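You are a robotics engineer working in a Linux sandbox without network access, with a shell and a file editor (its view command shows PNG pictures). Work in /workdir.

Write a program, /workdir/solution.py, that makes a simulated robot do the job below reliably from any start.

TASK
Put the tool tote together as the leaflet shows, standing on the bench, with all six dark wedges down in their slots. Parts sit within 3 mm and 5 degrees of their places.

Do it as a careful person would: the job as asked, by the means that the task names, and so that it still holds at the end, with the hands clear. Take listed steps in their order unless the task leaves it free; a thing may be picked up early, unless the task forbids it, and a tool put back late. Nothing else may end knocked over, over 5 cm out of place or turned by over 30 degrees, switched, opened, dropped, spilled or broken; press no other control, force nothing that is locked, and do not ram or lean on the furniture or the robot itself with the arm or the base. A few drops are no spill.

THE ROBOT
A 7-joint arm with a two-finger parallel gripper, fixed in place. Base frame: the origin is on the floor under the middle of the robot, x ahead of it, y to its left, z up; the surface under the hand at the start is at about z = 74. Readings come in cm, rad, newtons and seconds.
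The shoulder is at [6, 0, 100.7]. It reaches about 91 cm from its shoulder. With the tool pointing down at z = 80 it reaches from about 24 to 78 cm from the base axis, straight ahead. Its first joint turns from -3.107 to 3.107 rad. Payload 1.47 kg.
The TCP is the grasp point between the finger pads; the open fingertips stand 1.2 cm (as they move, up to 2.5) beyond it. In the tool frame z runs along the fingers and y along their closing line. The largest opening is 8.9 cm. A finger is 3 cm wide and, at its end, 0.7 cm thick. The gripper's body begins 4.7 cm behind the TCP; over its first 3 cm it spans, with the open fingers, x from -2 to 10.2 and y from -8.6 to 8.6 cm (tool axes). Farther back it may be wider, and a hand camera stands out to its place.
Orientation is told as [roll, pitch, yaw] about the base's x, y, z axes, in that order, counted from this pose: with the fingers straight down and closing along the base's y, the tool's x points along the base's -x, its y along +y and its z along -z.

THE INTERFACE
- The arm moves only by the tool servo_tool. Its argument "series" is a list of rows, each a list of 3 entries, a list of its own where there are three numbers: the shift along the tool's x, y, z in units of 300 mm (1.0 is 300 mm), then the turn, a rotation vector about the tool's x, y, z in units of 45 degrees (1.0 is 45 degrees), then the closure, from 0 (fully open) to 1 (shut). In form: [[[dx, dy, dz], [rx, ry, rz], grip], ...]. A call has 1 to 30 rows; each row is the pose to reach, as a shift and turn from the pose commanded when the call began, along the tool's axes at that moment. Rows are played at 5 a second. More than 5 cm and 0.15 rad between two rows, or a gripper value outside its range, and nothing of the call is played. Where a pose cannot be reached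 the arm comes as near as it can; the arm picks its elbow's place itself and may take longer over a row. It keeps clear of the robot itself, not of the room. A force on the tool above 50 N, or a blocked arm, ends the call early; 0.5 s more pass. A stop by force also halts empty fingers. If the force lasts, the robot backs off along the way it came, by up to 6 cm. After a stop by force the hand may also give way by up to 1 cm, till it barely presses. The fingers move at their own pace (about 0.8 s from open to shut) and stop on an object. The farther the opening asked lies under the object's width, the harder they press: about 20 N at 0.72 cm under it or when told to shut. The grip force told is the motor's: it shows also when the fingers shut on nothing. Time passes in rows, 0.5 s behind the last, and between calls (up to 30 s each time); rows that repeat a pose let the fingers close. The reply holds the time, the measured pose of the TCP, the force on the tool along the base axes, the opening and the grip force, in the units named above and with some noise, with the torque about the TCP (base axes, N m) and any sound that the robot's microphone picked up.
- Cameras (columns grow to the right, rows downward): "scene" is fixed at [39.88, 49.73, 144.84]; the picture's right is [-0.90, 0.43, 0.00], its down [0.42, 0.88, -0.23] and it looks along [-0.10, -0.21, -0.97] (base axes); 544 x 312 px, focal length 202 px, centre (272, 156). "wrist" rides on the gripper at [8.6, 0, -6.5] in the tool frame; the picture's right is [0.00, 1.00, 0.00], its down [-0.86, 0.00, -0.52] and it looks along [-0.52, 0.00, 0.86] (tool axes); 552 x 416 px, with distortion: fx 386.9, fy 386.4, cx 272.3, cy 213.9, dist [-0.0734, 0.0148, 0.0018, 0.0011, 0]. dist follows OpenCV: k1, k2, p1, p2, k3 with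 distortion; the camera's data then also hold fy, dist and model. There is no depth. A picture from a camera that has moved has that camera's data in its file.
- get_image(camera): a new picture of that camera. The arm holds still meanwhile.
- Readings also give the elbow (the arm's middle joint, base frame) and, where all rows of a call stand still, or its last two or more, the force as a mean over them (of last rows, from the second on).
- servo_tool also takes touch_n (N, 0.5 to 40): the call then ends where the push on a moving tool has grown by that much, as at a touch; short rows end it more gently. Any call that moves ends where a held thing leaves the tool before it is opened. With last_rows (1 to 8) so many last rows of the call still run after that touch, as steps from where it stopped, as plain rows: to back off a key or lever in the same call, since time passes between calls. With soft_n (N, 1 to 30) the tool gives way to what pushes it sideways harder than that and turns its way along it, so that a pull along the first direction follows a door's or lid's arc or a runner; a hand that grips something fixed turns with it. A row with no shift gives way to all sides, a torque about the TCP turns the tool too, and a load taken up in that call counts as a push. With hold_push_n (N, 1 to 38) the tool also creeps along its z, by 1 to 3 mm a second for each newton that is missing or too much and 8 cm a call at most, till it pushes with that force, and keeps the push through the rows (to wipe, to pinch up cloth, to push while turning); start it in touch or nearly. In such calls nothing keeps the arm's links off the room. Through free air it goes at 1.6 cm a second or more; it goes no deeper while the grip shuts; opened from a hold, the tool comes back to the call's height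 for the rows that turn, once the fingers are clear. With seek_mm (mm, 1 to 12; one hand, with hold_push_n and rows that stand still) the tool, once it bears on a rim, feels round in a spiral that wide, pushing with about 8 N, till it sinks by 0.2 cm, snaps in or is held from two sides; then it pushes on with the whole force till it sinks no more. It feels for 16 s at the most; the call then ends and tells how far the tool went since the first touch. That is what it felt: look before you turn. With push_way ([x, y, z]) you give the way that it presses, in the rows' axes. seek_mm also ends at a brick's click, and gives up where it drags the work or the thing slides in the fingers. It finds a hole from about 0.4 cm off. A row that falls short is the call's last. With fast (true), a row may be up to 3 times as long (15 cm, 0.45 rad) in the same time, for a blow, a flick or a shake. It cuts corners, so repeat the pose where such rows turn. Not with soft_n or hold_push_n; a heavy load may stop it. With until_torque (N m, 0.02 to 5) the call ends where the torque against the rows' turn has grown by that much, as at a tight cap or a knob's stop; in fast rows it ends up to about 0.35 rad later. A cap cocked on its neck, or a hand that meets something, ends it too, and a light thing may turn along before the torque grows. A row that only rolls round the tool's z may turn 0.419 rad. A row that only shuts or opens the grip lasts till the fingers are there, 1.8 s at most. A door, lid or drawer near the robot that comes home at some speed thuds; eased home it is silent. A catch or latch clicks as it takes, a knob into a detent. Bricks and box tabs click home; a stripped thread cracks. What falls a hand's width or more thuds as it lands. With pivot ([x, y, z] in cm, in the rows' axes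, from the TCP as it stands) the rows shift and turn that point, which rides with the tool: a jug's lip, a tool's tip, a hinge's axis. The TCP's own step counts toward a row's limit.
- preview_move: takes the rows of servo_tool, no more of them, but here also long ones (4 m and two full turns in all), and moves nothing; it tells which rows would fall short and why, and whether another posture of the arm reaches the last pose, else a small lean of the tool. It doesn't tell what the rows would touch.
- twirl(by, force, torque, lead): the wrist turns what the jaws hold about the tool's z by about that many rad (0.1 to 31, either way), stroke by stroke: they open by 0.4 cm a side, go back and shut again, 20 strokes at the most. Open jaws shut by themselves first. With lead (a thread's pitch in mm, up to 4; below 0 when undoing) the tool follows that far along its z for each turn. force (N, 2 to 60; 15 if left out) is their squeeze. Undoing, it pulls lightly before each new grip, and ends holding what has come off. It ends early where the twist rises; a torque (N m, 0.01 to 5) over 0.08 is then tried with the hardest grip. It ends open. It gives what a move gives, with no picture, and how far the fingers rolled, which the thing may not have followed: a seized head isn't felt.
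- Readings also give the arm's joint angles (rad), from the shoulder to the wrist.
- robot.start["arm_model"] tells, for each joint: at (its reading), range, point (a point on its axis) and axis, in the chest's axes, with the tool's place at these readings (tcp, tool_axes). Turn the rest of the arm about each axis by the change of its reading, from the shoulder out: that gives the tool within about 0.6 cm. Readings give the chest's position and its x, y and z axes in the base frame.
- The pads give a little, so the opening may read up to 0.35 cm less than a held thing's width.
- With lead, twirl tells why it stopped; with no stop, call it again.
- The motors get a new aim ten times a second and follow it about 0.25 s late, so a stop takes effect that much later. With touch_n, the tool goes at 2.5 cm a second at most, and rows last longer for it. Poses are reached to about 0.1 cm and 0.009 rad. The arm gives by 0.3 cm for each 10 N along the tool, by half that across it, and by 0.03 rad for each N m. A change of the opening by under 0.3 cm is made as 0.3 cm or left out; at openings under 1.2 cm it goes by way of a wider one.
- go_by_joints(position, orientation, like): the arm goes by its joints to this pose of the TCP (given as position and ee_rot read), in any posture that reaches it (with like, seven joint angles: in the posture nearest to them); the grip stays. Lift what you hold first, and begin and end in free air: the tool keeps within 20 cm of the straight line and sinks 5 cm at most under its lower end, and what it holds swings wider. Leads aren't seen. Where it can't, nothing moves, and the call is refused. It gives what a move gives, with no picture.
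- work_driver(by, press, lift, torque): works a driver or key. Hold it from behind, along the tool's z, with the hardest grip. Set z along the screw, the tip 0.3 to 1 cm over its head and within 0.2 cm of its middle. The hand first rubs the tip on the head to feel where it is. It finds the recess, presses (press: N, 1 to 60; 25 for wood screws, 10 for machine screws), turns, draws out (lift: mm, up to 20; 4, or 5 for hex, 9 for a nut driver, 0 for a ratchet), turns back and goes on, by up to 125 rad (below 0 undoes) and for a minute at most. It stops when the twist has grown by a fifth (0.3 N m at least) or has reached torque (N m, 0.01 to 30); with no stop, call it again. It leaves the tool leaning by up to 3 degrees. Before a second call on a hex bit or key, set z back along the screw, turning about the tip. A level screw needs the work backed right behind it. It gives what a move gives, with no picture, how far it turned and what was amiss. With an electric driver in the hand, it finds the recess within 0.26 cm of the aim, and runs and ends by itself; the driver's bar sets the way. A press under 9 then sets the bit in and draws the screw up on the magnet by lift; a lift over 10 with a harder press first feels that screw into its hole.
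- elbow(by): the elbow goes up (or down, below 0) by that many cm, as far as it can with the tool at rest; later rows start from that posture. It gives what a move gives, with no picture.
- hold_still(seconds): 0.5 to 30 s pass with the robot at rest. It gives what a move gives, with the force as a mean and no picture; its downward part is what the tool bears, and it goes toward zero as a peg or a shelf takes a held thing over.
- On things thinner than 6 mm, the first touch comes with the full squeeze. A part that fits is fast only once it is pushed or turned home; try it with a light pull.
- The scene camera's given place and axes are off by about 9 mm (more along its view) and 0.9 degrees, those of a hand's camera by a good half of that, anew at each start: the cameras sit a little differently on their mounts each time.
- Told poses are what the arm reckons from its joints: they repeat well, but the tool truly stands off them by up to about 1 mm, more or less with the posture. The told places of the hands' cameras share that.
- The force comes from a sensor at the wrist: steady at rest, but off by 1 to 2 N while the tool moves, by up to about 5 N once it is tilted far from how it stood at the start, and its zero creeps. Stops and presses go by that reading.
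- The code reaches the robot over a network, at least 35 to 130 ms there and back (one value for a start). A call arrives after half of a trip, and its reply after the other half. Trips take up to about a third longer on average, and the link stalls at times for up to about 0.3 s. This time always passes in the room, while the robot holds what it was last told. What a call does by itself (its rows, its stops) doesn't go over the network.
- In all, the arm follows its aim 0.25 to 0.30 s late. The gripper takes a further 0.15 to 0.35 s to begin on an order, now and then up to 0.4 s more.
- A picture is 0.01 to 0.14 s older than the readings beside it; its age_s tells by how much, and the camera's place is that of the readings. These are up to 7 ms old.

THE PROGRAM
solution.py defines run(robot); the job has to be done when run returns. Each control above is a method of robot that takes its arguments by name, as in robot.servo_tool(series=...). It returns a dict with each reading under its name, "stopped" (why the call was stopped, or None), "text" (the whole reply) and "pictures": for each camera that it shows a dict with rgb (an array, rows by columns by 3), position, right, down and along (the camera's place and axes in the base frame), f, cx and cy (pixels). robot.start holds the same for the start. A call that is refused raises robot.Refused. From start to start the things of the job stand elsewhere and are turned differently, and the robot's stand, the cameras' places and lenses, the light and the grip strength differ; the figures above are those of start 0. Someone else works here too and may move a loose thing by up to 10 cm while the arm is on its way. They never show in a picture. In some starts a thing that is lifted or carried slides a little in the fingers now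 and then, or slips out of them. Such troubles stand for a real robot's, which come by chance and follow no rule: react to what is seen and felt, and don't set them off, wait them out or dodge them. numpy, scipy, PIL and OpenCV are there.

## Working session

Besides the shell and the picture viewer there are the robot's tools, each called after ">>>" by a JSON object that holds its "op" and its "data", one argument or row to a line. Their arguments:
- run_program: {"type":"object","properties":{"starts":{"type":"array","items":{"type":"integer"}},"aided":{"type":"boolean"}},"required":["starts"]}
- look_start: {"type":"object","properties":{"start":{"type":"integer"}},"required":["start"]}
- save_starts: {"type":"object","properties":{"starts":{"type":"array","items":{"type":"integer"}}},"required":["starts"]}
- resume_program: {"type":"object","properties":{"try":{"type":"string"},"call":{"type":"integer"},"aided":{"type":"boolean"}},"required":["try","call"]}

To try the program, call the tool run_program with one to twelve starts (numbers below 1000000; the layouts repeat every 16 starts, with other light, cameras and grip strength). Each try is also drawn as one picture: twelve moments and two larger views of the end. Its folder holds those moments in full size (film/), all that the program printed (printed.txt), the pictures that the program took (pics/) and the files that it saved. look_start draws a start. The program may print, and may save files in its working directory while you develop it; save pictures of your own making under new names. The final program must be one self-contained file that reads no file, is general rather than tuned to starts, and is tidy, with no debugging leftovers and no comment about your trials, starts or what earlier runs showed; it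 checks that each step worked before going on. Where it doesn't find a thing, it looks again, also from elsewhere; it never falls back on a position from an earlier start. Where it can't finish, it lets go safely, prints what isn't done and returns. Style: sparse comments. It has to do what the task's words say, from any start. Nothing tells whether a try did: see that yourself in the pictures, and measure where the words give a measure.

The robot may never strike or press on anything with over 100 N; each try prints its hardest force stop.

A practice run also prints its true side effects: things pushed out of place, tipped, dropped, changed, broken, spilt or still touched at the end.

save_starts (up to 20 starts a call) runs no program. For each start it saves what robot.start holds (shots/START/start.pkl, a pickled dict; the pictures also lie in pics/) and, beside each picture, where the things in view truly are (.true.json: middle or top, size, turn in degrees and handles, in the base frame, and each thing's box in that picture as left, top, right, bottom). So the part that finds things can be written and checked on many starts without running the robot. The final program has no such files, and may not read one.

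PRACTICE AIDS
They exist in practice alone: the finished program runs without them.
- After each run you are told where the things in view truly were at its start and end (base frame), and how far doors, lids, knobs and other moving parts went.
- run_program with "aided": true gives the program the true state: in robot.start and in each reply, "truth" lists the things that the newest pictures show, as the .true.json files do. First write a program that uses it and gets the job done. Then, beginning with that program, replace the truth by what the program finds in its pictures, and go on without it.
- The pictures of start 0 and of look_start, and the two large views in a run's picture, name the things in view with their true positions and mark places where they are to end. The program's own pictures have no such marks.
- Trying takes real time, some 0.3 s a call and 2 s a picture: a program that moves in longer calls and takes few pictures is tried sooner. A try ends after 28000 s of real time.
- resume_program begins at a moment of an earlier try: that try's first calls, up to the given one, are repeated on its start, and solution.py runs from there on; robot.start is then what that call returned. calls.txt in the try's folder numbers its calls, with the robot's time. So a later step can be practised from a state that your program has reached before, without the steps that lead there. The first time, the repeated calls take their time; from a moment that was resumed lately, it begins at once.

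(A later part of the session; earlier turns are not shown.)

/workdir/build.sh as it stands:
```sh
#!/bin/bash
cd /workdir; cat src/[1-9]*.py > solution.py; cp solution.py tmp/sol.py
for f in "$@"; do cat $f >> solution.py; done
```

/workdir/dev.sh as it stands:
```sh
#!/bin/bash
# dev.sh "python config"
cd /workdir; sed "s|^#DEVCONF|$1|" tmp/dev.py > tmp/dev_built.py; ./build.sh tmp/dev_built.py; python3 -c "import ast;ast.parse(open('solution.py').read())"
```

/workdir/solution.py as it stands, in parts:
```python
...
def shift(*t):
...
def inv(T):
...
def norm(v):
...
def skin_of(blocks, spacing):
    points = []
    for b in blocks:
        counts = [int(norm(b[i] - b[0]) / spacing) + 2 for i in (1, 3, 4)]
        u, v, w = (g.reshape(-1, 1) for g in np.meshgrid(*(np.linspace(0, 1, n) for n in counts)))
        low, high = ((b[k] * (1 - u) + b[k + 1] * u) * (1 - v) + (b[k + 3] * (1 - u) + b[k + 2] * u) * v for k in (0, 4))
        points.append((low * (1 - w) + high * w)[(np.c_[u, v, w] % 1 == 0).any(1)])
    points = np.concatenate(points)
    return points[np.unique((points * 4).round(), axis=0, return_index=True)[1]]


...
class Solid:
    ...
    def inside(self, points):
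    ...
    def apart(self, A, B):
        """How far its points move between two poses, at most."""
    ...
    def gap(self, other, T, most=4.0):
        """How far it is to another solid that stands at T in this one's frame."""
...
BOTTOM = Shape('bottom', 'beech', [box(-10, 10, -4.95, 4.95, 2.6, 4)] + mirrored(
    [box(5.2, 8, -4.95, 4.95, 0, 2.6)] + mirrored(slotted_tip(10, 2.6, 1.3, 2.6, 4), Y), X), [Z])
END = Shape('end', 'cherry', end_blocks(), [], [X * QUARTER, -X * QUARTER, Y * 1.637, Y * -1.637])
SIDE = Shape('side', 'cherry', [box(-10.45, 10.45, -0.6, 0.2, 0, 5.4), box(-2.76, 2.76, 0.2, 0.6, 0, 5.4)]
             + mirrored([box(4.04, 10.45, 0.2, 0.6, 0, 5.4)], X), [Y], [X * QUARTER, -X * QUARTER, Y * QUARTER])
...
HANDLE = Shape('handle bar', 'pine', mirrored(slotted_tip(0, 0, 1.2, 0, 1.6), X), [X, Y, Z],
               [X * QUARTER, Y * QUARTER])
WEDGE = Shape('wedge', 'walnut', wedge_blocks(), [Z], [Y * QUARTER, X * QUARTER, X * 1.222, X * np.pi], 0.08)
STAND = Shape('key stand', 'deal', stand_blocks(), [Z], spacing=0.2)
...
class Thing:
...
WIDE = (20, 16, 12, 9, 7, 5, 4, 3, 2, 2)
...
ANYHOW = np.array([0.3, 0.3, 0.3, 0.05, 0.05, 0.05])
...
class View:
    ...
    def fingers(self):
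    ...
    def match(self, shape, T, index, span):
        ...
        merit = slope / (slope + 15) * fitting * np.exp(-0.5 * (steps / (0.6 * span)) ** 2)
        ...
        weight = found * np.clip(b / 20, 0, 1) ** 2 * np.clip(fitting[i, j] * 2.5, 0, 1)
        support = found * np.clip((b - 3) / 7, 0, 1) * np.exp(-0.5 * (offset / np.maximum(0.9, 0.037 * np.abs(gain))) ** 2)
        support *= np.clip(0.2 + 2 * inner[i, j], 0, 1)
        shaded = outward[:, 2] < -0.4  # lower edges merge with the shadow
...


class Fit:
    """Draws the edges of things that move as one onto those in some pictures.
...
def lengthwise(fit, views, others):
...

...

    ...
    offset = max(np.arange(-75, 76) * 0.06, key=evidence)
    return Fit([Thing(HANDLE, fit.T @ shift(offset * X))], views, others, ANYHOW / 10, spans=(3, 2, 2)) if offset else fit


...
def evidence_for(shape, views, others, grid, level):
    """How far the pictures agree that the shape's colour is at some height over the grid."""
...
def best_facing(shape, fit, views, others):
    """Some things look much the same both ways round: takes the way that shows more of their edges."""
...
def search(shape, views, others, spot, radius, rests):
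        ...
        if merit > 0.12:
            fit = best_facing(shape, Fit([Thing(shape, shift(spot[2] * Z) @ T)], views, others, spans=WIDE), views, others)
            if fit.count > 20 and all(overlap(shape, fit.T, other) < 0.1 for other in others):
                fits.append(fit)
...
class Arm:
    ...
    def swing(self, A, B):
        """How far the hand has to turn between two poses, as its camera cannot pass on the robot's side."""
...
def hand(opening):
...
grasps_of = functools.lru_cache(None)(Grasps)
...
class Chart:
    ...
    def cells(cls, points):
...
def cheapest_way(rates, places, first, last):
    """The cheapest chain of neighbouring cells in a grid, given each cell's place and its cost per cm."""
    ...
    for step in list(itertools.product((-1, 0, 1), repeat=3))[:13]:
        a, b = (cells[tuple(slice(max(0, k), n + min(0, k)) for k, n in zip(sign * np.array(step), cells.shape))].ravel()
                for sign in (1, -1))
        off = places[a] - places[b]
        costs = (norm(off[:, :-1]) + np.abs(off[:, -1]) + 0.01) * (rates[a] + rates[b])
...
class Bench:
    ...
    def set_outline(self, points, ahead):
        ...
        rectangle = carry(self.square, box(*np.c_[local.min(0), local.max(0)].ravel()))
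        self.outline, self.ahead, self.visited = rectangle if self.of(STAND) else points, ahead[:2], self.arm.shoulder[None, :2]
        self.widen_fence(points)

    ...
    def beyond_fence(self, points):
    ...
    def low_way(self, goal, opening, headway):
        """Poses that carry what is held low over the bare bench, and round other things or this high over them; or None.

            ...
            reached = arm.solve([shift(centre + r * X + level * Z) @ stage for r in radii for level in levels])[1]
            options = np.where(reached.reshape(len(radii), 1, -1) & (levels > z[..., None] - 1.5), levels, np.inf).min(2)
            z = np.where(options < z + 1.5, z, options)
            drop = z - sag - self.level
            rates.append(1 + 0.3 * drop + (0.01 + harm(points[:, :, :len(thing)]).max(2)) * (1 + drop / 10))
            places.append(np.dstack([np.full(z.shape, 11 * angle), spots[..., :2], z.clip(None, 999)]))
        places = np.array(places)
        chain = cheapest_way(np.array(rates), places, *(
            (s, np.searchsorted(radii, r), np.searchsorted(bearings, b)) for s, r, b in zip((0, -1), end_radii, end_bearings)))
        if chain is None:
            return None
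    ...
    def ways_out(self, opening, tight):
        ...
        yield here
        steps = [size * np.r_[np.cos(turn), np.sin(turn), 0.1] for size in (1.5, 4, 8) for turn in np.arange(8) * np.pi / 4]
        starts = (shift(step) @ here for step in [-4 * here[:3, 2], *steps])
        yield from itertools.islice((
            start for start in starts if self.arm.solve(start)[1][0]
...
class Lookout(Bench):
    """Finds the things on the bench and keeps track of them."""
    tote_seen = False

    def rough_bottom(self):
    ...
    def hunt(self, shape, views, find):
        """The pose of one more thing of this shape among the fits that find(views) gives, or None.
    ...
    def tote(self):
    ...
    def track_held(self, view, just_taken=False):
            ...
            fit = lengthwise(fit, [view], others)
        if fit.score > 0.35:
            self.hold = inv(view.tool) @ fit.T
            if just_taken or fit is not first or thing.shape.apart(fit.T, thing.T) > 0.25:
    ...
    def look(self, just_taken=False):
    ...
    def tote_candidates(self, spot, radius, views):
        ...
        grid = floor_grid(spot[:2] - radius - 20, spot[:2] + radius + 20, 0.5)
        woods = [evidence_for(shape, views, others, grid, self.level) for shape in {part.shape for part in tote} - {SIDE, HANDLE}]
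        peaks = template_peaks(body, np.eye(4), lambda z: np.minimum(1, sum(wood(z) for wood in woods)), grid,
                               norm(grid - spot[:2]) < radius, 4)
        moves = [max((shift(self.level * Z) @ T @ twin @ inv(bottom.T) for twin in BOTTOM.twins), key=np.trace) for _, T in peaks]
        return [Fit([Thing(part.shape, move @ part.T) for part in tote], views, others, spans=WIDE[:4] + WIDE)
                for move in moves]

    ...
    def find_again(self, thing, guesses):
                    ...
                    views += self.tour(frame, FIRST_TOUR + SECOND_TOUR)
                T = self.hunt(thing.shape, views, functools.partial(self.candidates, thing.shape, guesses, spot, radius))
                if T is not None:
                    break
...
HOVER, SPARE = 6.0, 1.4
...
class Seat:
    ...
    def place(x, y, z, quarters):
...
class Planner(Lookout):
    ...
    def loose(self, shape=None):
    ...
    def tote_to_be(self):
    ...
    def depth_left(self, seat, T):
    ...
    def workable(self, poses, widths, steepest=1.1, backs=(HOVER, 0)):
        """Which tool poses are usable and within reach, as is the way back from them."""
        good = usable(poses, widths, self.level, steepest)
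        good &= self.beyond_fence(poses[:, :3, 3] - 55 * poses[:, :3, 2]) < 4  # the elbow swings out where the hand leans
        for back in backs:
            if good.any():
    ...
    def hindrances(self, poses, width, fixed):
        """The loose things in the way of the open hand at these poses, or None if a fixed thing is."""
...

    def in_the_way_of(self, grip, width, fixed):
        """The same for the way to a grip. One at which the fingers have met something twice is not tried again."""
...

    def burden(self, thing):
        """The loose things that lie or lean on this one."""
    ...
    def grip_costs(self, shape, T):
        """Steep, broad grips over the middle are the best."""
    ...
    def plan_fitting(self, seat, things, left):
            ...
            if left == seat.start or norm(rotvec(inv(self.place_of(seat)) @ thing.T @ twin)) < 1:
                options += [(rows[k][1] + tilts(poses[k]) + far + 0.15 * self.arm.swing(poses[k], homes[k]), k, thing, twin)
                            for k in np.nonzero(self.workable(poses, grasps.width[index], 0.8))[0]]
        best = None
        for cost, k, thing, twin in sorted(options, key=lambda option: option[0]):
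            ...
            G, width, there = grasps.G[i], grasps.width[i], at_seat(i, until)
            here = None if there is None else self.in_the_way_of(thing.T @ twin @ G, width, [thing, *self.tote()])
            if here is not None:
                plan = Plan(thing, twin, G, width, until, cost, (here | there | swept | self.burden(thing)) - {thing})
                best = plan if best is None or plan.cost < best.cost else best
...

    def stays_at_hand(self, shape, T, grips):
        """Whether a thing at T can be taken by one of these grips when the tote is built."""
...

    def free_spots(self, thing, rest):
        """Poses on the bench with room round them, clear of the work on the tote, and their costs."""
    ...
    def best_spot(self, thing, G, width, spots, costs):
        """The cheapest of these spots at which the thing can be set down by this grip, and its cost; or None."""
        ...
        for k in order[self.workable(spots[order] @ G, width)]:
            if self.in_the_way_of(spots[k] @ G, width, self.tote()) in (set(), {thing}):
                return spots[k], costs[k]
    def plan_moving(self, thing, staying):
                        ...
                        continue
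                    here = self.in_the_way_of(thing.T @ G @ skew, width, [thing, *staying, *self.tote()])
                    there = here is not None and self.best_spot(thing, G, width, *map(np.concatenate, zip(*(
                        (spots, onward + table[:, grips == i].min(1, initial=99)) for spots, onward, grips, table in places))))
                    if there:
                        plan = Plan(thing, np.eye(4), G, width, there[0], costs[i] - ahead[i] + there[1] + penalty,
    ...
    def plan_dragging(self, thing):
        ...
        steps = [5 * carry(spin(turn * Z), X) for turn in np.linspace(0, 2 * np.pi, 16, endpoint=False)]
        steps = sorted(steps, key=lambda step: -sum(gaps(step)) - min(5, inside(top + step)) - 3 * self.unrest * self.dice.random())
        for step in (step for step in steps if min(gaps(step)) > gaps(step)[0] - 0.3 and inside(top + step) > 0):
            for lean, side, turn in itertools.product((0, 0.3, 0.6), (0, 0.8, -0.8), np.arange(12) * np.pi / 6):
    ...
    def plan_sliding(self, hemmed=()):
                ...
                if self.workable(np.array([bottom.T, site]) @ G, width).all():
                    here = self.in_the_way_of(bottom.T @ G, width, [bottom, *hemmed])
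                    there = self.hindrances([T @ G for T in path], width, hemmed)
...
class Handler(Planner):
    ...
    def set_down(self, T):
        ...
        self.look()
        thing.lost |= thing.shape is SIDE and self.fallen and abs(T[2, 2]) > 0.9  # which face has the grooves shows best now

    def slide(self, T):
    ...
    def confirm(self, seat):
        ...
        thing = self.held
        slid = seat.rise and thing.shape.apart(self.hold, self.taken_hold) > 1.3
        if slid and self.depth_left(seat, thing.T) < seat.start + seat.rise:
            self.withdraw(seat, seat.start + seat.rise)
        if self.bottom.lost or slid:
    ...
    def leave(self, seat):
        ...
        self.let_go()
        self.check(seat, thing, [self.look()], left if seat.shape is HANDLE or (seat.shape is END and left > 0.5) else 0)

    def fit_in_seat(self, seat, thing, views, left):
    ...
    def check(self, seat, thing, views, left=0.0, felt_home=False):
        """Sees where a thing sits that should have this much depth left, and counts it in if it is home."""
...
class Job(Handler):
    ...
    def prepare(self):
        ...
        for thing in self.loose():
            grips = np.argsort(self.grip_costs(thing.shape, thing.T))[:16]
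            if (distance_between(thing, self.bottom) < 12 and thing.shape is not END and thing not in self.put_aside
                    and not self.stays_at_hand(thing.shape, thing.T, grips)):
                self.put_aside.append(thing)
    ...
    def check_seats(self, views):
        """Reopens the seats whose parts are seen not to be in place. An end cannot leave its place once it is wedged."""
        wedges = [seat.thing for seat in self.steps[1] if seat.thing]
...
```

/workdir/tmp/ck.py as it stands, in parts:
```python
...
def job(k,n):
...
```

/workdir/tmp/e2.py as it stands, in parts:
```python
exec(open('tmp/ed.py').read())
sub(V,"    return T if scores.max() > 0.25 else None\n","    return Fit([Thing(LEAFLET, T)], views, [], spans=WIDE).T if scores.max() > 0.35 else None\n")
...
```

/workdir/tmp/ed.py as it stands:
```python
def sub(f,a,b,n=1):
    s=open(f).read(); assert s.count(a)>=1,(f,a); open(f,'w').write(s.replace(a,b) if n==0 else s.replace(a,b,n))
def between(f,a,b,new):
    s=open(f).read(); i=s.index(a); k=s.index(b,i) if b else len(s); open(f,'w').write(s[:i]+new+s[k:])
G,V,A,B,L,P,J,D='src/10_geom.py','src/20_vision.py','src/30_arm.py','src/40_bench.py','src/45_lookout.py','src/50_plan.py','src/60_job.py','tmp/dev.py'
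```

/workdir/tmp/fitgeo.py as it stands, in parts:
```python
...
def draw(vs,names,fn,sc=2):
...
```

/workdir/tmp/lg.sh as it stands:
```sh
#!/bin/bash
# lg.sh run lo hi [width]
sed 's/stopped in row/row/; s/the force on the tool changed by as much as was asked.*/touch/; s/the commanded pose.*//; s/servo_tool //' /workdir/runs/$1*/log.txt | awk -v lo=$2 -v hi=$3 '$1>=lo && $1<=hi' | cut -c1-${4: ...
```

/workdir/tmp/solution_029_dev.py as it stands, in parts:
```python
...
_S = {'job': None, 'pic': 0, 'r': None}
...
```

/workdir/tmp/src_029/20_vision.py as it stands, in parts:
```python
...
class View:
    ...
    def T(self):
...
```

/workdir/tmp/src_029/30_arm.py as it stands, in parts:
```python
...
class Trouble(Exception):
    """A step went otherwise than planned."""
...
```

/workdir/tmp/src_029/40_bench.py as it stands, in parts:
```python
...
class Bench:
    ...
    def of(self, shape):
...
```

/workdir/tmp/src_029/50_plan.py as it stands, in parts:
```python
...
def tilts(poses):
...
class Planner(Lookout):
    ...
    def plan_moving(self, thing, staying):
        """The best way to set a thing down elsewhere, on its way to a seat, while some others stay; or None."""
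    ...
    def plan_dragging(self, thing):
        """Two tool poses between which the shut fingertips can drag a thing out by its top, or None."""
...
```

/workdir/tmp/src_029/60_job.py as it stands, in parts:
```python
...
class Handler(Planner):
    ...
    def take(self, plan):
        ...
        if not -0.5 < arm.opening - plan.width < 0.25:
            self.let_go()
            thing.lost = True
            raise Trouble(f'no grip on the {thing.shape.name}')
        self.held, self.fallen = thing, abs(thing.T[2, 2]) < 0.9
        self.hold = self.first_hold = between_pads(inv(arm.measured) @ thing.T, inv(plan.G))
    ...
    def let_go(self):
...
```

```bash
cd /workdir; cat > tmp/e1.py <<'EOF'
exec(open('tmp/ed.py').read())
between(P,"    def in_the_way_of(self, grip","    def burden",'''    def in_the_way_of(self, thing, grip, width, fixed):
        """The same for the way to a grip on a thing, and for the closing fingers.

        A grip at which they have met something twice is not tried again.
        """
        bumps = sum(norm((T - grip)[:3, 3]) < 2 and np.abs(np.diag(inv(T) @ grip)).min() > 0.94 for T in self.bumps)
        pinched = {other for other in self.things
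                   if other is not thing and hand(width)[0].gap(other.shape, inv(grip) @ other.T, 0.3) < 0.1}
        if bumps < 2 and pinched <= set(self.loose()) - set(fixed):
            found = self.hindrances([grip @ shift(0, 0, -back) for back in (0, 2, 4, HOVER)], width, fixed)
            return None if found is None else found | pinched

''')
sub(P,'''            here = None if there is None else self.in_the_way_of(thing.T @ twin @ G, width, [thing, *self.tote()])
            if here is not None:
''','''            here = self.in_the_way_of(thing, thing.T @ twin @ G, width, [thing, *self.tote()])
            if here is not None and there is not None:
''')
between(P,"    def stays_at_hand","    def free_spots",'''    def stays_at_hand(self, thing):
        """Whether the thing can still be taken by a good grip when the tote is built."""
        grasps, twins, fixed = grasps_of(thing.shape), thing.shape.twins, self.tote_to_be()
        grips = np.argsort(self.grip_costs(thing.shape, thing.T))[:16]
        poses = np.concatenate([thing.T @ twin @ grasps.G[grips] for twin in twins])
        widths = np.tile(grasps.width[grips], len(twins))
        return any(self.in_the_way_of(thing, poses[k], widths[k] + 1, fixed) is not None
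                   for k in np.nonzero(self.workable(poses, widths))[0])

''')
sub(P,"self.in_the_way_of(spots[k] @ G, width, self.tote())","self.in_the_way_of(thing, spots[k] @ G, width, self.tote())")
sub(P,"self.in_the_way_of(thing.T @ G @ skew,","self.in_the_way_of(thing, thing.T @ G @ skew,")
sub(P,"self.in_the_way_of(bottom.T @ G,","self.in_the_way_of(bottom, bottom.T @ G,")
sub(J,'''            grips = np.argsort(self.grip_costs(thing.shape, thing.T))[:16]
''','')
sub(J,"not self.stays_at_hand(thing.shape, thing.T, grips)","not self.stays_at_hand(thing)")
sub(L,"    tote_seen = False\n","    tote_seen = held_seen = False\n")
sub(L,'''        if fit.score > 0.35:
            self.hold = inv''','''        self.held_seen = fit.score > 0.3 - 0.1 * self.unrest or fit.count < 60 or thing.shape is WEDGE
        if fit.score > 0.35:
            self.hold = inv''')
sub(J,'''        slid = seat.rise and thing.shape.apart(self.hold, self.taken_hold) > 1.3
        if slid and self.depth_left(seat, thing.T) < seat.start + seat.rise:
''','''        slid = not self.held_seen or (seat.rise and thing.shape.apart(self.hold, self.taken_hold) > 1.3)
        if slid and thing is not self.entered and self.depth_left(seat, thing.T) < seat.start + seat.rise:
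''')
EOF
python3 tmp/e1.py; ./build.sh; awk 'length>120 {print FILENAME": "FNR": "length}' src/[1-9]*.py; python3 -m pyflakes solution.py 2>&1 | head; cat tmp/t10.py; bash tmp/lg.sh 029_start255 0 2000 160 | grep -n -B3 -A3 "no grip" | head -60
```

```text
src/10_geom.py: 116: 121
src/20_vision.py: 166: 123
src/20_vision.py: 226: 122
src/20_vision.py: 391: 123
src/40_bench.py: 37: 121
src/40_bench.py: 68: 128
src/40_bench.py: 105: 121
src/40_bench.py: 137: 121
src/40_bench.py: 144: 127
src/40_bench.py: 196: 124
src/45_lookout.py: 264: 130
src/45_lookout.py: 267: 130
src/45_lookout.py: 315: 121
src/50_plan.py: 159: 122
src/50_plan.py: 262: 124
src/50_plan.py: 367: 127
src/50_plan.py: 404: 132
src/60_job.py: 67: 125
src/60_job.py: 296: 121
src/60_job.py: 517: 121
python3.13: No module named pyflakes
# offline planning on the true layouts
from sol import *
from lay import layout
import pickle,sys,time
LE={2:(70.5,60.1,-51),4:(61.1,57.5,-38),8:(77.5,49.4,-40),9:(77.9,-10.4,-91),12:(55.6,58.6,-37),0:(64.6,62.8,-50),1:(76.8,57.9,-48)}
class Rb: pass
import sol
OUT=[]
def _pr(m):
    OUT[0].append('!'+m[14:])
    if sum(o[0]=='!' for o in OUT[0])>3: raise KeyError('troubles')
sol.print=_pr
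class Sim(Job):
    def inspect(s): pass
    def free_hand(s):
        if s.held: s.out.append('(held)'); s.held=None
    def look(s): pass
    def push(s,seat,t):
        T=s.pushing_pose(seat,3.8); s.out.append('push t%.1f'%tilts(T)); t.T=s.place_of(seat); seat.thing,t.seat=t,seat
    def take(s,p):
        s.p=p; p.thing.T=p.thing.T@p.twin; s.route(p.thing.T@p.grip@shift(0,0,-HOVER),p.width+SPARE); s.arm.T=p.thing.T@p.grip; s.width=p.width; s.held,s.hold,s.width=p.thing,inv(p.G),p.width
    def set_down(s,T):
        s.route(shift(1.2*Z)@T@inv(s.hold),s.width)
        s.out.append('MOVE %s t%.1f>%.1f%s'%(s.held.shape.name[:3],tilts(s.arm.T),tilts(T@inv(s.hold)),'' if abs(T[2,2])>.99 else ' '+'xyz'[np.abs(T[2,:3]).argmax()])); s.held.T=T; s.held=None; s.arm.T=T@inv(s.hold)@shift(0,0,-HOVER)
        if sum('MOVE' in o for o in s.out[-8:])==8: raise KeyError('loop')
    def drag(s,t):
        p=s.plan_dragging(t)
        if p is None: raise Trouble('no drag')
        s.route(p[0]@shift(0,0,-4),0); t.T=shift(p[1][:3,3]-p[0][:3,3])@t.T; s.arm.T=p[1]@shift(0,0,-4); s.out.append('MDRAG '+t.shape.name)
        if sum('MDRAG' in o for o in s.out)>6: raise KeyError('drag loop')
    def slide(s,T): s.out.append('SLIDE %s %.2f'%((inv(s.bottom.T)@T)[:2,3].round(1),rotvec(inv(s.bottom.T)@T)[2])); s.bottom.T=T; s.held=None; s.arm.T=T@inv(s.hold)@shift(0,0,-HOVER)
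    def insert(s,seat,until):
        if not s.engaged(seat,s.held.T): s.route(s.approach(seat)@inv(s.hold),s.width)
        until=0 if seat.shape is WEDGE else until; t=s.held
        t.T=s.place_of(seat,until); s.out.append('%s%s%s'%(seat.shape.name[:3],' t%.1f'%tilts(t.T@s.p.G) if tilts(t.T@s.p.G)>.01 and seat.step!=1 else '',' %.1f'%until if until else '')); s.held=None
        s.arm.T=t.T@inv(s.hold)@shift(0,0,-HOVER)
        if until==0: seat.thing,t.seat=t,seat
def make(k):
    r=Rb(); r.start=pickle.load(open(f'shots/{k}/start.pkl','rb')); j=Sim(r); j.things=layout(k); j.bottom=j.of(BOTTOM)[0]; j.out=[]; OUT[:]=[j.out]
    if k in LE and not j.of(LEAFLET): j.things.append(Thing(LEAFLET,shift(*LE[k][:2],74)@spin(np.radians(LE[k][2])*Z)))
    j.arm.T=shift(42,10,109)@spin(-0.9*Z)@DOWN; j.set_outline(np.concatenate([carry(t.T,t.shape.hull) for t in j.things]),j.facing(j.bottom.T)[:,0]); return j
if __name__=='__main__':
  for k in map(int,sys.argv[1:]):
    j=make(k); t0=time.time()
    try: j.assemble()
    except (Trouble,KeyError) as e: j.out.append('FAIL %s'%e)
    print(k,round(time.time()-t0),'; '.join(j.out),flush=True)
58- 145 == next end done 1 clock 349.0 cpu 62
59- 145 take wedge [37.3, 51.1, 74.5] G [-1.95, 0.0, 3.2] tilt 0.0 w 2.4 goal [23.0, 47.0, 74.5]
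60- 148 look  tote 0.83/60 [46.46, 38.24, 73.89]  
61: 152 TROUBLE no grip on the wedge
62- 152 == next end done 1 clock 369.2 cpu 66
63- 152 find wedge [37.3, 51.1, 74.5]
64- 162   cand [(0.79, 91, [37.3, 51.1, 74.5], [-1.0, -0.0, 0.0]), (0.79, 92, [37.3, 51.1, 74.5], [-1.0, 0.0, 0.0]), (0.79, 90, [37.3, 51.1, 74.5], [-1.0, 0.0, 0.0
65- 162   found [37.3, 51.1, 74.5] up [-1.0, 0.0, 0.0]
66- 162 take wedge [37.3, 51.1, 74.5] G [-1.95, 0.0, 3.2] tilt 0.0 w 2.4 goal [21.5, 42.5, 74.5]
67- 167 look  tote 0.82/58 [46.37, 38.15, 73.91]  
68: 171 TROUBLE no grip on the wedge
69- 171 == next end done 1 clock 427.6 cpu 72
70- 171 find wedge [37.3, 51.1, 74.5]
71- 181   cand [(0.82, 87, [37.3, 51.1, 74.5], [-1.0, -0.0, 0.0]), (0.8, 86, [37.3, 51.1, 74.5], [-1.0, -0.0, 0.0]), (0.8, 87, [37.3, 51.1, 74.5], [-1.0, 0.0, -0.0
72- 181   found [37.3, 51.1, 74.5] up [-1.0, -0.0, 0.0]
73- 181 take wedge [37.3, 51.1, 74.5] G [-2.16, 0.0, 3.52] tilt 0.13 w 2.4 goal [70.0, 18.0, 74.5]
74- 185 look  tote 0.89/249 [46.29, 38.19, 73.91]  
75: 189 TROUBLE no grip on the wedge
76- 189 == next end done 1 clock 477.8 cpu 77
77- 189 find wedge [37.2, 51.2, 74.5]
78- 198   cand [(0.79, 86, [37.3, 51.1, 74.5], [-1.0, -0.0, 0.0]), (0.78, 85, [37.3, 51.1, 74.5], [-1.0, 0.0, -0.0]), (0.77, 84, [37.3, 51.1, 74.5], [-1.0, -0.0, 0
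```

```bash
cd /workdir; export OMP_NUM_THREADS=1; cat > tmp/e2.py <<'EOF'
exec(open('tmp/ed.py').read())
sub(J,'''            self.let_go()
            thing.lost = True
            raise Trouble(f'no grip''','''            self.let_go()
            self.bumps.append(grip)
            thing.lost = True
            raise Trouble(f'no grip''')
sub(P,'''            here = self.in_the_way_of(thing, thing.T @ twin @ G, width, [thing, *self.tote()])
            if here is not None and there is not None:
''','''            if there is None:
                continue
            here = self.in_the_way_of(thing, thing.T @ twin @ G, width, [thing, *self.tote()])
            if here is not None:
''')
EOF
python3 tmp/e2.py; ./dev.sh "MAX_TROUBLE=12"; cat > tmp/t20.py <<'EOF'
exec(open('tmp/ck.py').read())
import time
j=job('029_start255',145); _S['job']=j
w=min(j.of(WEDGE),key=lambda t:norm(t.middle-[37.3,51.1,74.5]))
t0=time.time(); p=j.plan_moving(w,[])
print(time.time()-t0, p and (p.G[:3,3].round(2),p.width,tilts(w.T@p.grip),p.cost,[b.shape.name for b in p.blockers]))
EOF
python3 tmp/t20.py; bash tmp/lg.sh 029_start255 198 260 160 | grep -v "look\|creep" | head -20; ./build.sh; cd tmp; (python3 t10.py 0 1 2 3 4 5 6 7 > o1.txt 2>&1 &) ; cd ..; ls tmp/lay.py; sleep 2; cat tmp/o1.txt
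```

```text
7.322689533233643 None
 198   cand [(0.79, 86, [37.3, 51.1, 74.5], [-1.0, -0.0, 0.0]), (0.78, 85, [37.3, 51.1, 74.5], [-1.0, 0.0, -0.0]), (0.77, 84, [37.3, 51.1, 74.5], [-1.0, -0.0, 0
 198   found [37.3, 51.1, 74.5] up [-1.0, 0.0, -0.01]
 198 take wedge [37.3, 51.1, 74.5] G [-1.95, 0.0, 2.6] tilt 0.01 w 2.4 goal [7.5, 42.0, 74.5]
 205   opening 2.4
 205 set_down
 205   route OLD 36 5 top 10.6
 221 == next end done 1 clock 551.2 cpu 85
 221 take end [32.9, 63.8, 82.1] G [0.0, 0.0, 16.05] tilt 0.0 w 1.4 goal 0.0
 228   opening 1.4
 228   route low 21 5 top 8.0
 231   route short 0 6 top 6.8
 233 align 4.0 0
 260 advance 0.3
tmp/lay.py
Traceback (most recent call last):
  File "/workdir/tmp/t10.py", line 44, in <module>
    j=make(k); t0=time.time()
  File "/workdir/tmp/t10.py", line 39, in make
    r=Rb(); r.start=pickle.load(open(f'shots/{k}/start.pkl','rb')); j=Sim(r); j.things=layout(k); j.bottom=j.of(BOTTOM)[0]; j.out=[]; OUT[:]=[j.out]
                                ~~~~^^^^^^^^^^^^^^^^^^^^^^^^^^^^^
FileNotFoundError: [Errno 2] No such file or directory: 'shots/0/start.pkl'
```

```bash
cd /workdir; export OMP_NUM_THREADS=1; ./dev.sh "MAX_TROUBLE=12"; cat > tmp/t20.py <<'EOF'
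exec(open('tmp/ck.py').read())
exec(open('tmp/draw.py').read())
j=job('029_start255',145); _S['job']=j
w=min(j.of(WEDGE),key=lambda t:norm(t.middle-[37.3,51.1,74.5]))
g=grasps_of(WEDGE)
P_=w.T@g.G
ok=np.nonzero(j.workable(P_,g.width))[0]
rows=[]
for i in ok:
    h=j.hindrances([P_[i]@shift(0,0,-b) for b in (0,2,4,HOVER)],g.width[i],[w,*j.tote()])
    if h is not None:
        gaps=[(round(hand(g.width[i])[0].gap(t.shape,inv(P_[i])@t.T,1),2),t.shape.name) for t in j.things if t is not w]
        rows.append((g.G[i][:3,3].round(2).tolist(),round(float(tilts(P_[i])),2),round(g.area[i],1),min(gaps),[t.shape.name for t in h]))
for r in rows: print(r)
print((inv(j.bottom.T)@w.T).round(2))
EOF
python3 tmp/t20.py | head -60
```

```text
([-2.32, 0.0, 2.58], 0.26, np.float64(0.8), (np.float64(-0.14), 'bottom'), ['end'])
([-2.46, 0.0, 2.54], 0.26, np.float64(0.6), (np.float64(-0.14), 'bottom'), ['end'])
([-2.33, 0.0, 3.2], 0.26, np.float64(1.1), (np.float64(-0.19), 'bottom'), ['end'])
([-2.47, 0.0, 3.16], 0.26, np.float64(0.8), (np.float64(-0.33), 'bottom'), ['end'])
([-2.62, 0.0, 3.12], 0.26, np.float64(0.5), (np.float64(-0.33), 'bottom'), ['end'])
([-2.31, 0.0, 1.96], 0.26, np.float64(0.6), (np.float64(-0.04), 'bottom'), ['end'])
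([-2.26, 0.0, 3.53], 0.26, np.float64(1.1), (np.float64(-0.33), 'bottom'), ['end'])
([-2.41, 0.0, 3.49], 0.26, np.float64(0.8), (np.float64(-0.33), 'bottom'), ['end'])
([-2.55, 0.0, 3.45], 0.26, np.float64(0.6), (np.float64(-0.33), 'bottom'), ['end'])
([-2.23, 0.0, 2.91], 0.13, np.float64(1.2), (np.float64(-0.14), 'bottom'), ['end'])
([-2.38, 0.0, 2.89], 0.13, np.float64(0.8), (np.float64(-0.14), 'bottom'), ['end'])
([-2.53, 0.0, 2.87], 0.13, np.float64(0.6), (np.float64(-0.14), 'bottom'), ['end'])
([-2.16, 0.0, 3.52], 0.13, np.float64(1.4), (np.float64(-0.33), 'bottom'), ['end'])
([-2.31, 0.0, 3.5], 0.13, np.float64(1.1), (np.float64(-0.33), 'bottom'), ['end'])
([-2.46, 0.0, 3.48], 0.13, np.float64(0.8), (np.float64(-0.33), 'bottom'), ['end'])
([-2.61, 0.0, 3.46], 0.13, np.float64(0.5), (np.float64(-0.33), 'bottom'), ['end'])
([-2.15, 0.0, 2.31], 0.13, np.float64(1.1), (np.float64(0.01), 'bottom'), ['end'])
([-2.3, 0.0, 2.29], 0.13, np.float64(0.8), (np.float64(-0.05), 'bottom'), ['end'])
([-2.45, 0.0, 2.27], 0.13, np.float64(0.5), (np.float64(-0.12), 'bottom'), ['end'])
([-2.11, 0.0, 2.01], 0.13, np.float64(0.9), (np.float64(0.06), 'bottom'), ['end'])
([-2.26, 0.0, 1.99], 0.13, np.float64(0.6), (np.float64(-0.01), 'bottom'), ['end'])
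([-2.22, 0.0, 1.7], 0.13, np.float64(0.6), (np.float64(0.05), 'bottom'), ['end'])
([-1.95, 0.0, 3.2], 0.0, np.float64(1.9), (np.float64(-0.24), 'bottom'), [])
([-2.1, 0.0, 3.2], 0.0, np.float64(1.6), (np.float64(-0.24), 'bottom'), [])
([-2.25, 0.0, 3.2], 0.0, np.float64(1.2), (np.float64(-0.24), 'bottom'), [])
([-2.4, 0.0, 3.2], 0.0, np.float64(0.8), (np.float64(-0.24), 'bottom'), [])
([-2.55, 0.0, 3.2], 0.0, np.float64(0.8), (np.float64(-0.24), 'bottom'), [])
([-1.95, 0.0, 2.6], 0.0, np.float64(1.6), (np.float64(-0.14), 'bottom'), [])
([-2.1, 0.0, 2.6], 0.0, np.float64(1.3), (np.float64(-0.14), 'bottom'), [])
([-2.25, 0.0, 2.6], 0.0, np.float64(1.0), (np.float64(-0.14), 'bottom'), [])
([-2.4, 0.0, 2.6], 0.0, np.float64(0.6), (np.float64(-0.14), 'bottom'), [])
([-2.55, 0.0, 2.6], 0.0, np.float64(0.6), (np.float64(-0.14), 'bottom'), [])
([-1.95, 0.0, 2.3], 0.0, np.float64(1.5), (np.float64(0.05), 'bottom'), ['end'])
([-2.1, 0.0, 2.3], 0.0, np.float64(1.2), (np.float64(0.05), 'bottom'), ['end'])
([-2.25, 0.0, 2.3], 0.0, np.float64(0.9), (np.float64(0.05), 'bottom'), ['end'])
([-2.4, 0.0, 2.3], 0.0, np.float64(0.6), (np.float64(0.05), 'bottom'), ['end'])
([-2.55, 0.0, 2.3], 0.0, np.float64(0.6), (np.float64(-0.09), 'bottom'), ['end'])
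([-1.95, 0.0, 2.0], 0.0, np.float64(1.1), (np.float64(0.06), 'bottom'), ['end'])
([-2.1, 0.0, 2.0], 0.0, np.float64(0.9), (np.float64(0.06), 'bottom'), ['end'])
([-2.25, 0.0, 2.0], 0.0, np.float64(0.7), (np.float64(0.06), 'bottom'), ['end'])
([-2.23, 0.0, 3.49], 0.13, np.float64(1.2), (np.float64(-0.33), 'bottom'), [])
([-2.38, 0.0, 3.51], 0.13, np.float64(0.8), (np.float64(-0.33), 'bottom'), [])
([-2.53, 0.0, 3.53], 0.13, np.float64(0.6), (np.float64(-0.33), 'bottom'), [])
([-2.16, 0.0, 2.88], 0.13, np.float64(1.4), (np.float64(-0.14), 'bottom'), [])
([-2.31, 0.0, 2.9], 0.13, np.float64(1.1), (np.float64(-0.14), 'bottom'), [])
([-2.46, 0.0, 2.92], 0.13, np.float64(0.8), (np.float64(-0.14), 'bottom'), [])
([-2.61, 0.0, 2.94], 0.13, np.float64(0.5), (np.float64(-0.14), 'bottom'), [])
([-2.2, 0.0, 2.58], 0.13, np.float64(1.1), (np.float64(-0.14), 'bottom'), [])
([-2.35, 0.0, 2.6], 0.13, np.float64(0.9), (np.float64(-0.14), 'bottom'), [])
([-2.5, 0.0, 2.62], 0.13, np.float64(0.6), (np.float64(-0.14), 'bottom'), [])
([-2.24, 0.0, 2.28], 0.13, np.float64(0.9), (np.float64(-0.09), 'bottom'), [])
([-2.39, 0.0, 2.3], 0.13, np.float64(0.7), (np.float64(-0.09), 'bottom'), [])
([-2.33, 0.0, 3.2], 0.26, np.float64(1.1), (np.float64(-0.33), 'bottom'), [])
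([-2.47, 0.0, 3.24], 0.26, np.float64(0.8), (np.float64(-0.33), 'bottom'), [])
([-2.62, 0.0, 3.28], 0.26, np.float64(0.5), (np.float64(-0.33), 'bottom'), [])
([-2.26, 0.0, 2.87], 0.26, np.float64(1.1), (np.float64(-0.26), 'bottom'), [])
([-2.41, 0.0, 2.91], 0.26, np.float64(0.8), (np.float64(-0.26), 'bottom'), [])
([-2.55, 0.0, 2.95], 0.26, np.float64(0.6), (np.float64(-0.26), 'bottom'), [])
([-2.34, 0.0, 2.58], 0.26, np.float64(0.8), (np.float64(-0.14), 'bottom'), [])
([-2.48, 0.0, 2.62], 0.26, np.float64(0.6), (np.float64(-0.14), 'bottom'), [])
```

```bash
cd /workdir; export OMP_NUM_THREADS=1; sed -i 's/inv(grip) @ other.T, 0.3) < 0.1}/inv(grip) @ other.T, 0.3) < -0.1}/' src/50_plan.py; ./dev.sh "MAX_TROUBLE=12"; cat > tmp/t20.py <<'EOF'
exec(open('tmp/ck.py').read())
import time
j=job('029_start255',145); _S['job']=j
w=min(j.of(WEDGE),key=lambda t:norm(t.middle-[37.3,51.1,74.5]))
t0=time.time(); p=j.plan_moving(w,[])
print(time.time()-t0, p and (p.G[:3,3].round(2),p.width,tilts(w.T@p.grip),p.cost,[b.shape.name for b in p.blockers]))
print(j.plan_dragging(w) is not None)
EOF
python3 tmp/t20.py; ./build.sh; (python3 tmp/t10.py 0 1 2 3 4 5 6 7 > tmp/o1.txt 2>&1 &) ; python3 tmp/t10.py 8 9 10 11 12 13 14 15 > tmp/o2.txt 2>&1; sleep 20; cat tmp/o1.txt tmp/o2.txt | cut -c1-260
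```

```text
7.604895114898682 (array([-1.95,  0.  ,  2.3 ]), np.float64(2.4), np.float64(5.276862859321174e-06), np.float64(16.199388257287872), [])
True
0 30 MOVE div t0.0>0.0; MOVE han t0.0>0.0; end; end t0.3; wed; wed; wed; wed; sid; sid; div; div; han 21.0; han 4.6; han 2.6; push t0.0; wed; wed
1 13 MOVE end t0.3>0.3; MOVE wed t0.1>0.1; MOVE wed t0.0>0.0; MOVE wed t0.1>0.1; end; MOVE han t0.0>0.0; end; wed; wed; wed; wed; sid; sid; div; MOVE div t0.3>0.3; div; han 20.9; han 4.6; han 2.6; push t0.0; wed; wed
2 14 SLIDE [0. 0.] 0.20; MOVE han t0.0>0.0; end; MOVE wed t0.0>0.0; end; wed; wed; wed; wed; sid; MOVE sid t0.3>0.3; sid; div; MOVE div t0.0>0.0; div; han 20.9; han 7.4; han 4.6; han 2.6; push t0.0; wed; wed
3 8 MOVE div t0.0>0.0; MOVE han t0.2>0.0; end; MOVE wed t0.0>0.0; MOVE wed t0.0>0.0; end; wed; wed; wed; wed; sid; sid; div; div; han 21.0; han 7.4; han 4.6; han 2.6; push t0.0; wed; wed
4 10 SLIDE [ 1.5 -1.5] 0.00; MOVE han t0.0>0.0; MOVE wed t0.0>0.0; MOVE wed t0.0>0.0; MOVE wed t0.0>0.0; end; end; wed; wed; wed; wed; sid; sid; div; div; han 21.0; han 4.6; han 2.6; push t0.0; wed; wed
5 10 MOVE han t0.0>0.0; MOVE wed t0.0>0.0; MOVE wed t0.0>0.0; MOVE wed t0.0>0.0; end; MOVE wed t0.0>0.0; end; wed; wed; wed; wed; sid; sid; div; div; han 20.9; han 4.6; han 2.6; push t0.0; wed; wed
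6 13 MOVE div t0.0>0.0; MOVE han t0.0>0.0; MOVE wed t0.3>0.3; MOVE wed t0.0>0.0; end; MOVE wed t0.0>0.0; end; wed; wed; wed; wed; sid; sid; div; MOVE div t0.3>0.3; div; han 20.9; han 4.6; han 2.6; push t0.0; wed; wed
7 12 MOVE sid t0.0>0.0; MOVE div t0.0>0.0; MOVE wed t0.0>0.0; MOVE wed t0.0>0.0; end; end t0.3; wed; wed; wed; wed; sid; MOVE sid t0.3>0.3; sid; div; div; han 20.9; han 4.6; han 2.6; push t0.0; wed; wed
8 27 MOVE end t0.0>0.0; SLIDE [0. 0.] 0.30; MOVE han t0.0>0.0; end; end t0.3; wed; wed; wed; wed; sid; sid; div; div; han 20.9; han 7.4; han 4.6; han 2.6; push t0.0; wed; wed
9 9 SLIDE [0. 0.] -0.20; MOVE han t0.0>0.0; end; MOVE div t0.3>0.3; end; wed; wed; wed; wed; sid; sid; div; div; han 20.9; han 4.6; han 2.6; push t0.0; wed; wed
10 13 MOVE han t0.0>0.0; MOVE wed t0.0>0.0; MOVE wed t0.0>0.0; end; end; wed; wed; wed; wed; sid; MOVE sid t0.3>0.3; sid; div; MOVE div t0.5>0.3; div; han 20.9; han 4.6; han 2.6; push t0.0; wed; wed
11 12 MOVE han t0.0>0.0; MOVE wed t0.0>0.0; MOVE wed t0.0>0.0; MOVE wed t0.0>0.0; end; end; wed; wed; wed; wed; sid; sid; div; MOVE div t0.3>0.3; div; han 20.9; han 4.6; han 2.6; push t0.0; wed; wed
12 7 MOVE han t0.0>0.0; end; end; wed; wed; wed; wed; sid; sid; div; div; han 20.9; han 4.6; han 2.6; push t0.0; wed; wed
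13 11 MOVE han t0.0>0.0; MOVE wed t0.0>0.0; MOVE wed t0.0>0.0; MOVE wed t0.1>0.1; end; end; wed; wed; wed; wed; sid; sid; div; MOVE div t0.3>0.3; div; han 20.9; han 4.6; han 2.6; push t0.0; wed; wed
14 12 MOVE han t0.0>0.0; MOVE wed t0.5>0.3; MOVE wed t0.0>0.0; MOVE wed t0.0>0.0; end; end; wed; wed; wed; wed; sid; sid; div; div; han 20.9; han 4.6; han 2.6; push t0.0; wed; wed
15 12 MOVE han t0.0>0.0; MOVE wed t0.0>0.0; end; end; wed; wed; wed; wed; sid; sid; MOVE div t0.5>0.3; div; MOVE div t0.3>0.3; div; han 20.9; han 4.6; han 2.6; push t0.0; wed; wed
```

```bash
cd /workdir; export OMP_NUM_THREADS=1; cat > tmp/e3.py <<'EOF'
exec(open('tmp/ed.py').read())
sub(G,'''        low, high = ((b[k] * (1 - u) + b[k + 1] * u) * (1 - v) + (b[k + 3] * (1 - u) + b[k + 2] * u) * v for k in (0, 4))
''','''        low, high = ((b[k] * (1 - u) + b[k + 1] * u) * (1 - v) + (b[k + 3] * (1 - u) + b[k + 2] * u) * v
                     for k in (0, 4))
''')
sub(V,'''        support = found * np.clip((b - 3) / 7, 0, 1) * np.exp(-0.5 * (offset / np.maximum(0.9, 0.037 * np.abs(gain))) ** 2)
''','''        tolerance = np.maximum(0.9, 0.037 * np.abs(gain))
        support = found * np.clip((b - 3) / 7, 0, 1) * np.exp(-0.5 * (offset / tolerance) ** 2)
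''')
sub(V,'''    return Fit([Thing(HANDLE, fit.T @ shift(offset * X))], views, others, ANYHOW / 10, spans=(3, 2, 2)) if offset else fit
''','''    moved = Thing(HANDLE, fit.T @ shift(offset * X))
    return Fit([moved], views, others, ANYHOW / 10, spans=(3, 2, 2)) if offset else fit
''')
sub(V,'''            fit = best_facing(shape, Fit([Thing(shape, shift(spot[2] * Z) @ T)], views, others, spans=WIDE), views, others)
''','''            fit = Fit([Thing(shape, shift(spot[2] * Z) @ T)], views, others, spans=WIDE)
            fit = best_facing(shape, fit, views, others)
''')
sub(B,'''        a, b = (cells[tuple(slice(max(0, k), n + min(0, k)) for k, n in zip(sign * np.array(step), cells.shape))].ravel()
                for sign in (1, -1))
''','''        a, b = (cells[tuple(slice(max(0, k), n + min(0, k)) for k, n in zip(way, cells.shape))].ravel()
                for way in (step, np.negative(step)))
''')
sub(B,'''        self.outline, self.ahead, self.visited = rectangle if self.of(STAND) else points, ahead[:2], self.arm.shoulder[None, :2]
''','''        self.outline = rectangle if self.of(STAND) else points
        self.ahead, self.visited = ahead[:2], self.arm.shoulder[None, :2]
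''')
sub(B,'''"""Poses that carry what is held low over the bare bench, and round other things or this high over them; or None.''',
 '''"""Poses that carry what is held low over the bare bench, and round things or this high over them; or None.''')
sub(B,'''            rates.append(1 + 0.3 * drop + (0.01 + harm(points[:, :, :len(thing)]).max(2)) * (1 + drop / 10))
''','''            rates.append(1 + 0.3 * drop + (0.01 + harm(points[:, :, carried]).max(2)) * (1 + drop / 10))
''')
sub(B,'''            options = np.where(reached.reshape(len(radii), 1, -1) & (levels > z[..., None] - 1.5), levels, np.inf).min(2)
''','''            reached = reached.reshape(len(radii), 1, -1)
            options = np.where(reached & (levels > z[..., None] - 1.5), levels, np.inf).min(2)
''')
sub(B,'''        chain = cheapest_way(np.array(rates), places, *(
            (s, np.searchsorted(radii, r), np.searchsorted(bearings, b)) for s, r, b in zip((0, -1), end_radii, end_bearings)))
''','''        first, last = zip((0, -1), np.searchsorted(radii, end_radii), np.searchsorted(bearings, end_bearings))
        chain = cheapest_way(np.array(rates), places, first, last)
''')
sub(B,'''        steps = [size * np.r_[np.cos(turn), np.sin(turn), 0.1] for size in (1.5, 4, 8) for turn in np.arange(8) * np.pi / 4]
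''','''        steps = [size * np.r_[np.cos(turn), np.sin(turn), 0.1]
                 for size in (1.5, 4, 8) for turn in np.arange(8) * np.pi / 4]
''')
sub(L,'''        woods = [evidence_for(shape, views, others, grid, self.level) for shape in {part.shape for part in tote} - {SIDE, HANDLE}]
''','''        shapes = {part.shape for part in tote} - {SIDE, HANDLE}
        woods = [evidence_for(shape, views, others, grid, self.level) for shape in shapes]
''')
sub(L,'''        moves = [max((shift(self.level * Z) @ T @ twin @ inv(bottom.T) for twin in BOTTOM.twins), key=np.trace) for _, T in peaks]
''','''        moves = [max((shift(self.level * Z) @ T @ twin @ inv(bottom.T) for twin in BOTTOM.twins), key=np.trace)
                 for _, T in peaks]
''')
sub(L,'''                T = self.hunt(thing.shape, views, functools.partial(self.candidates, thing.shape, guesses, spot, radius))
''','''                find = functools.partial(self.candidates, thing.shape, guesses, spot, radius)
                T = self.hunt(thing.shape, views, find)
''')
sub(P,'''        good &= self.beyond_fence(poses[:, :3, 3] - 55 * poses[:, :3, 2]) < 4  # the elbow swings out where the hand leans
''','''        good &= self.beyond_fence(poses[:, :3, 3] - 55 * poses[:, :3, 2]) < 4  # the elbow swings the way the hand leans
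''')
sub(P,'''                options += [(rows[k][1] + tilts(poses[k]) + far + 0.15 * self.arm.swing(poses[k], homes[k]), k, thing, twin)
                            for k in np.nonzero(self.workable(poses, grasps.width[index], 0.8))[0]]
''','''                for k in np.nonzero(self.workable(poses, grasps.width[index], 0.8))[0]:
                    cost = rows[k][1] + tilts(poses[k]) + far + 0.15 * self.arm.swing(poses[k], homes[k])
                    options.append((cost, k, thing, twin))
''')
sub(P,'''                    there = here is not None and self.best_spot(thing, G, width, *map(np.concatenate, zip(*(
                        (spots, onward + table[:, grips == i].min(1, initial=99)) for spots, onward, grips, table in places))))
''','''                    offers = ((spots, onward + table[:, grips == i].min(1, initial=99))
                              for spots, onward, grips, table in places)
                    there = here is not None and self.best_spot(thing, G, width, *map(np.concatenate, zip(*offers)))
''')
sub(P,'''        steps = sorted(steps, key=lambda step: -sum(gaps(step)) - min(5, inside(top + step)) - 3 * self.unrest * self.dice.random())
''','''        steps.sort(key=lambda step: -sum(gaps(step)) - min(5, inside(top + step))
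                   - 3 * self.unrest * self.dice.random())
''')
sub(J,'''        thing.lost |= thing.shape is SIDE and self.fallen and abs(T[2, 2]) > 0.9  # which face has the grooves shows best now
''','''        if thing.shape is SIDE and self.fallen and abs(T[2, 2]) > 0.9:  # which face has the grooves shows best now
            thing.lost = True
''')
sub(J,'''        self.check(seat, thing, [self.look()], left if seat.shape is HANDLE or (seat.shape is END and left > 0.5) else 0)
''','''        stays_short = seat.shape is HANDLE or (seat.shape is END and left > 0.5)
        self.check(seat, thing, [self.look()], left if stays_short else 0)
''')
sub(J,'''"""Reopens the seats whose parts are seen not to be in place. An end cannot leave its place once it is wedged."""''','''"""Reopens the seats whose parts are seen not to be in place. An end that is wedged cannot have left it."""''')
EOF
python3 tmp/e3.py; ./build.sh; awk 'length>120 {print FILENAME": "FNR": "length}' src/[1-9]*.py
python3 - <<'EOF'
import ast,re,collections
s=open('/workdir/solution.py').read(); t=ast.parse(s)
names=collections.Counter()
for n in ast.walk(t):
    if isinstance(n,ast.Name) and isinstance(n.ctx,ast.Load): names[n.id]+=1
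    if isinstance(n,ast.Attribute) and isinstance(n.ctx,ast.Load): names[n.attr]+=1
for n in ast.walk(t):
    if isinstance(n,(ast.FunctionDef,ast.ClassDef)) and not names[n.name] and not n.name.startswith('__'): print('unused def',n.name)
    if isinstance(n,ast.Name) and isinstance(n.ctx,ast.Store) and not names[n.id] and n.id!='_': print('unused name',n.id,n.lineno)
    if isinstance(n,ast.Attribute) and isinstance(n.ctx,ast.Store) and not names[n.attr]: print('unused attr',n.attr,n.lineno)
    if isinstance(n,ast.alias) and not names[(n.asname or n.name)]: print('unused import',n.name)
    if isinstance(n,ast.FunctionDef):
        loads={m.id for m in ast.walk(n) if isinstance(m,ast.Name) and isinstance(m.ctx,ast.Load)}
        for m in ast.walk(n):
            if isinstance(m,ast.Name) and isinstance(m.ctx,ast.Store) and m.id not in loads and m.id!='_': print('local',n.name,m.id)
            if isinstance(m,ast.arg) and m.arg not in loads and m.arg!='self': print('arg',n.name,m.arg)
EOF
wc solution.py
```

```text
unused def run
  2489  16350 130897 solution.py
```

```bash
cd /workdir; export OMP_NUM_THREADS=1; python3 tmp/t10.py 2 8 | cut -c1-200; ./dev.sh "MAX_TROUBLE=12"; rm -rf tmp/src_030; cp -r src tmp/src_030; df -h /workdir | tail -1; du -sh runs
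```

```text
2 32 SLIDE [0. 0.] 0.20; MOVE han t0.0>0.0; end; MOVE wed t0.0>0.0; end; wed; wed; wed; wed; sid; MOVE sid t0.3>0.3; sid; div; MOVE div t0.0>0.0; div; han 20.9; han 7.4; han 4.6; han 2.6; push t0.0; w
8 9 MOVE end t0.0>0.0; SLIDE [0. 0.] 0.30; MOVE han t0.0>0.0; end; end t0.3; wed; wed; wed; wed; sid; sid; div; div; han 20.9; han 7.4; han 4.6; han 2.6; push t0.0; wed; wed
/dev/vda        252G  4.3G   77G   6% /
2.8G	runs
```

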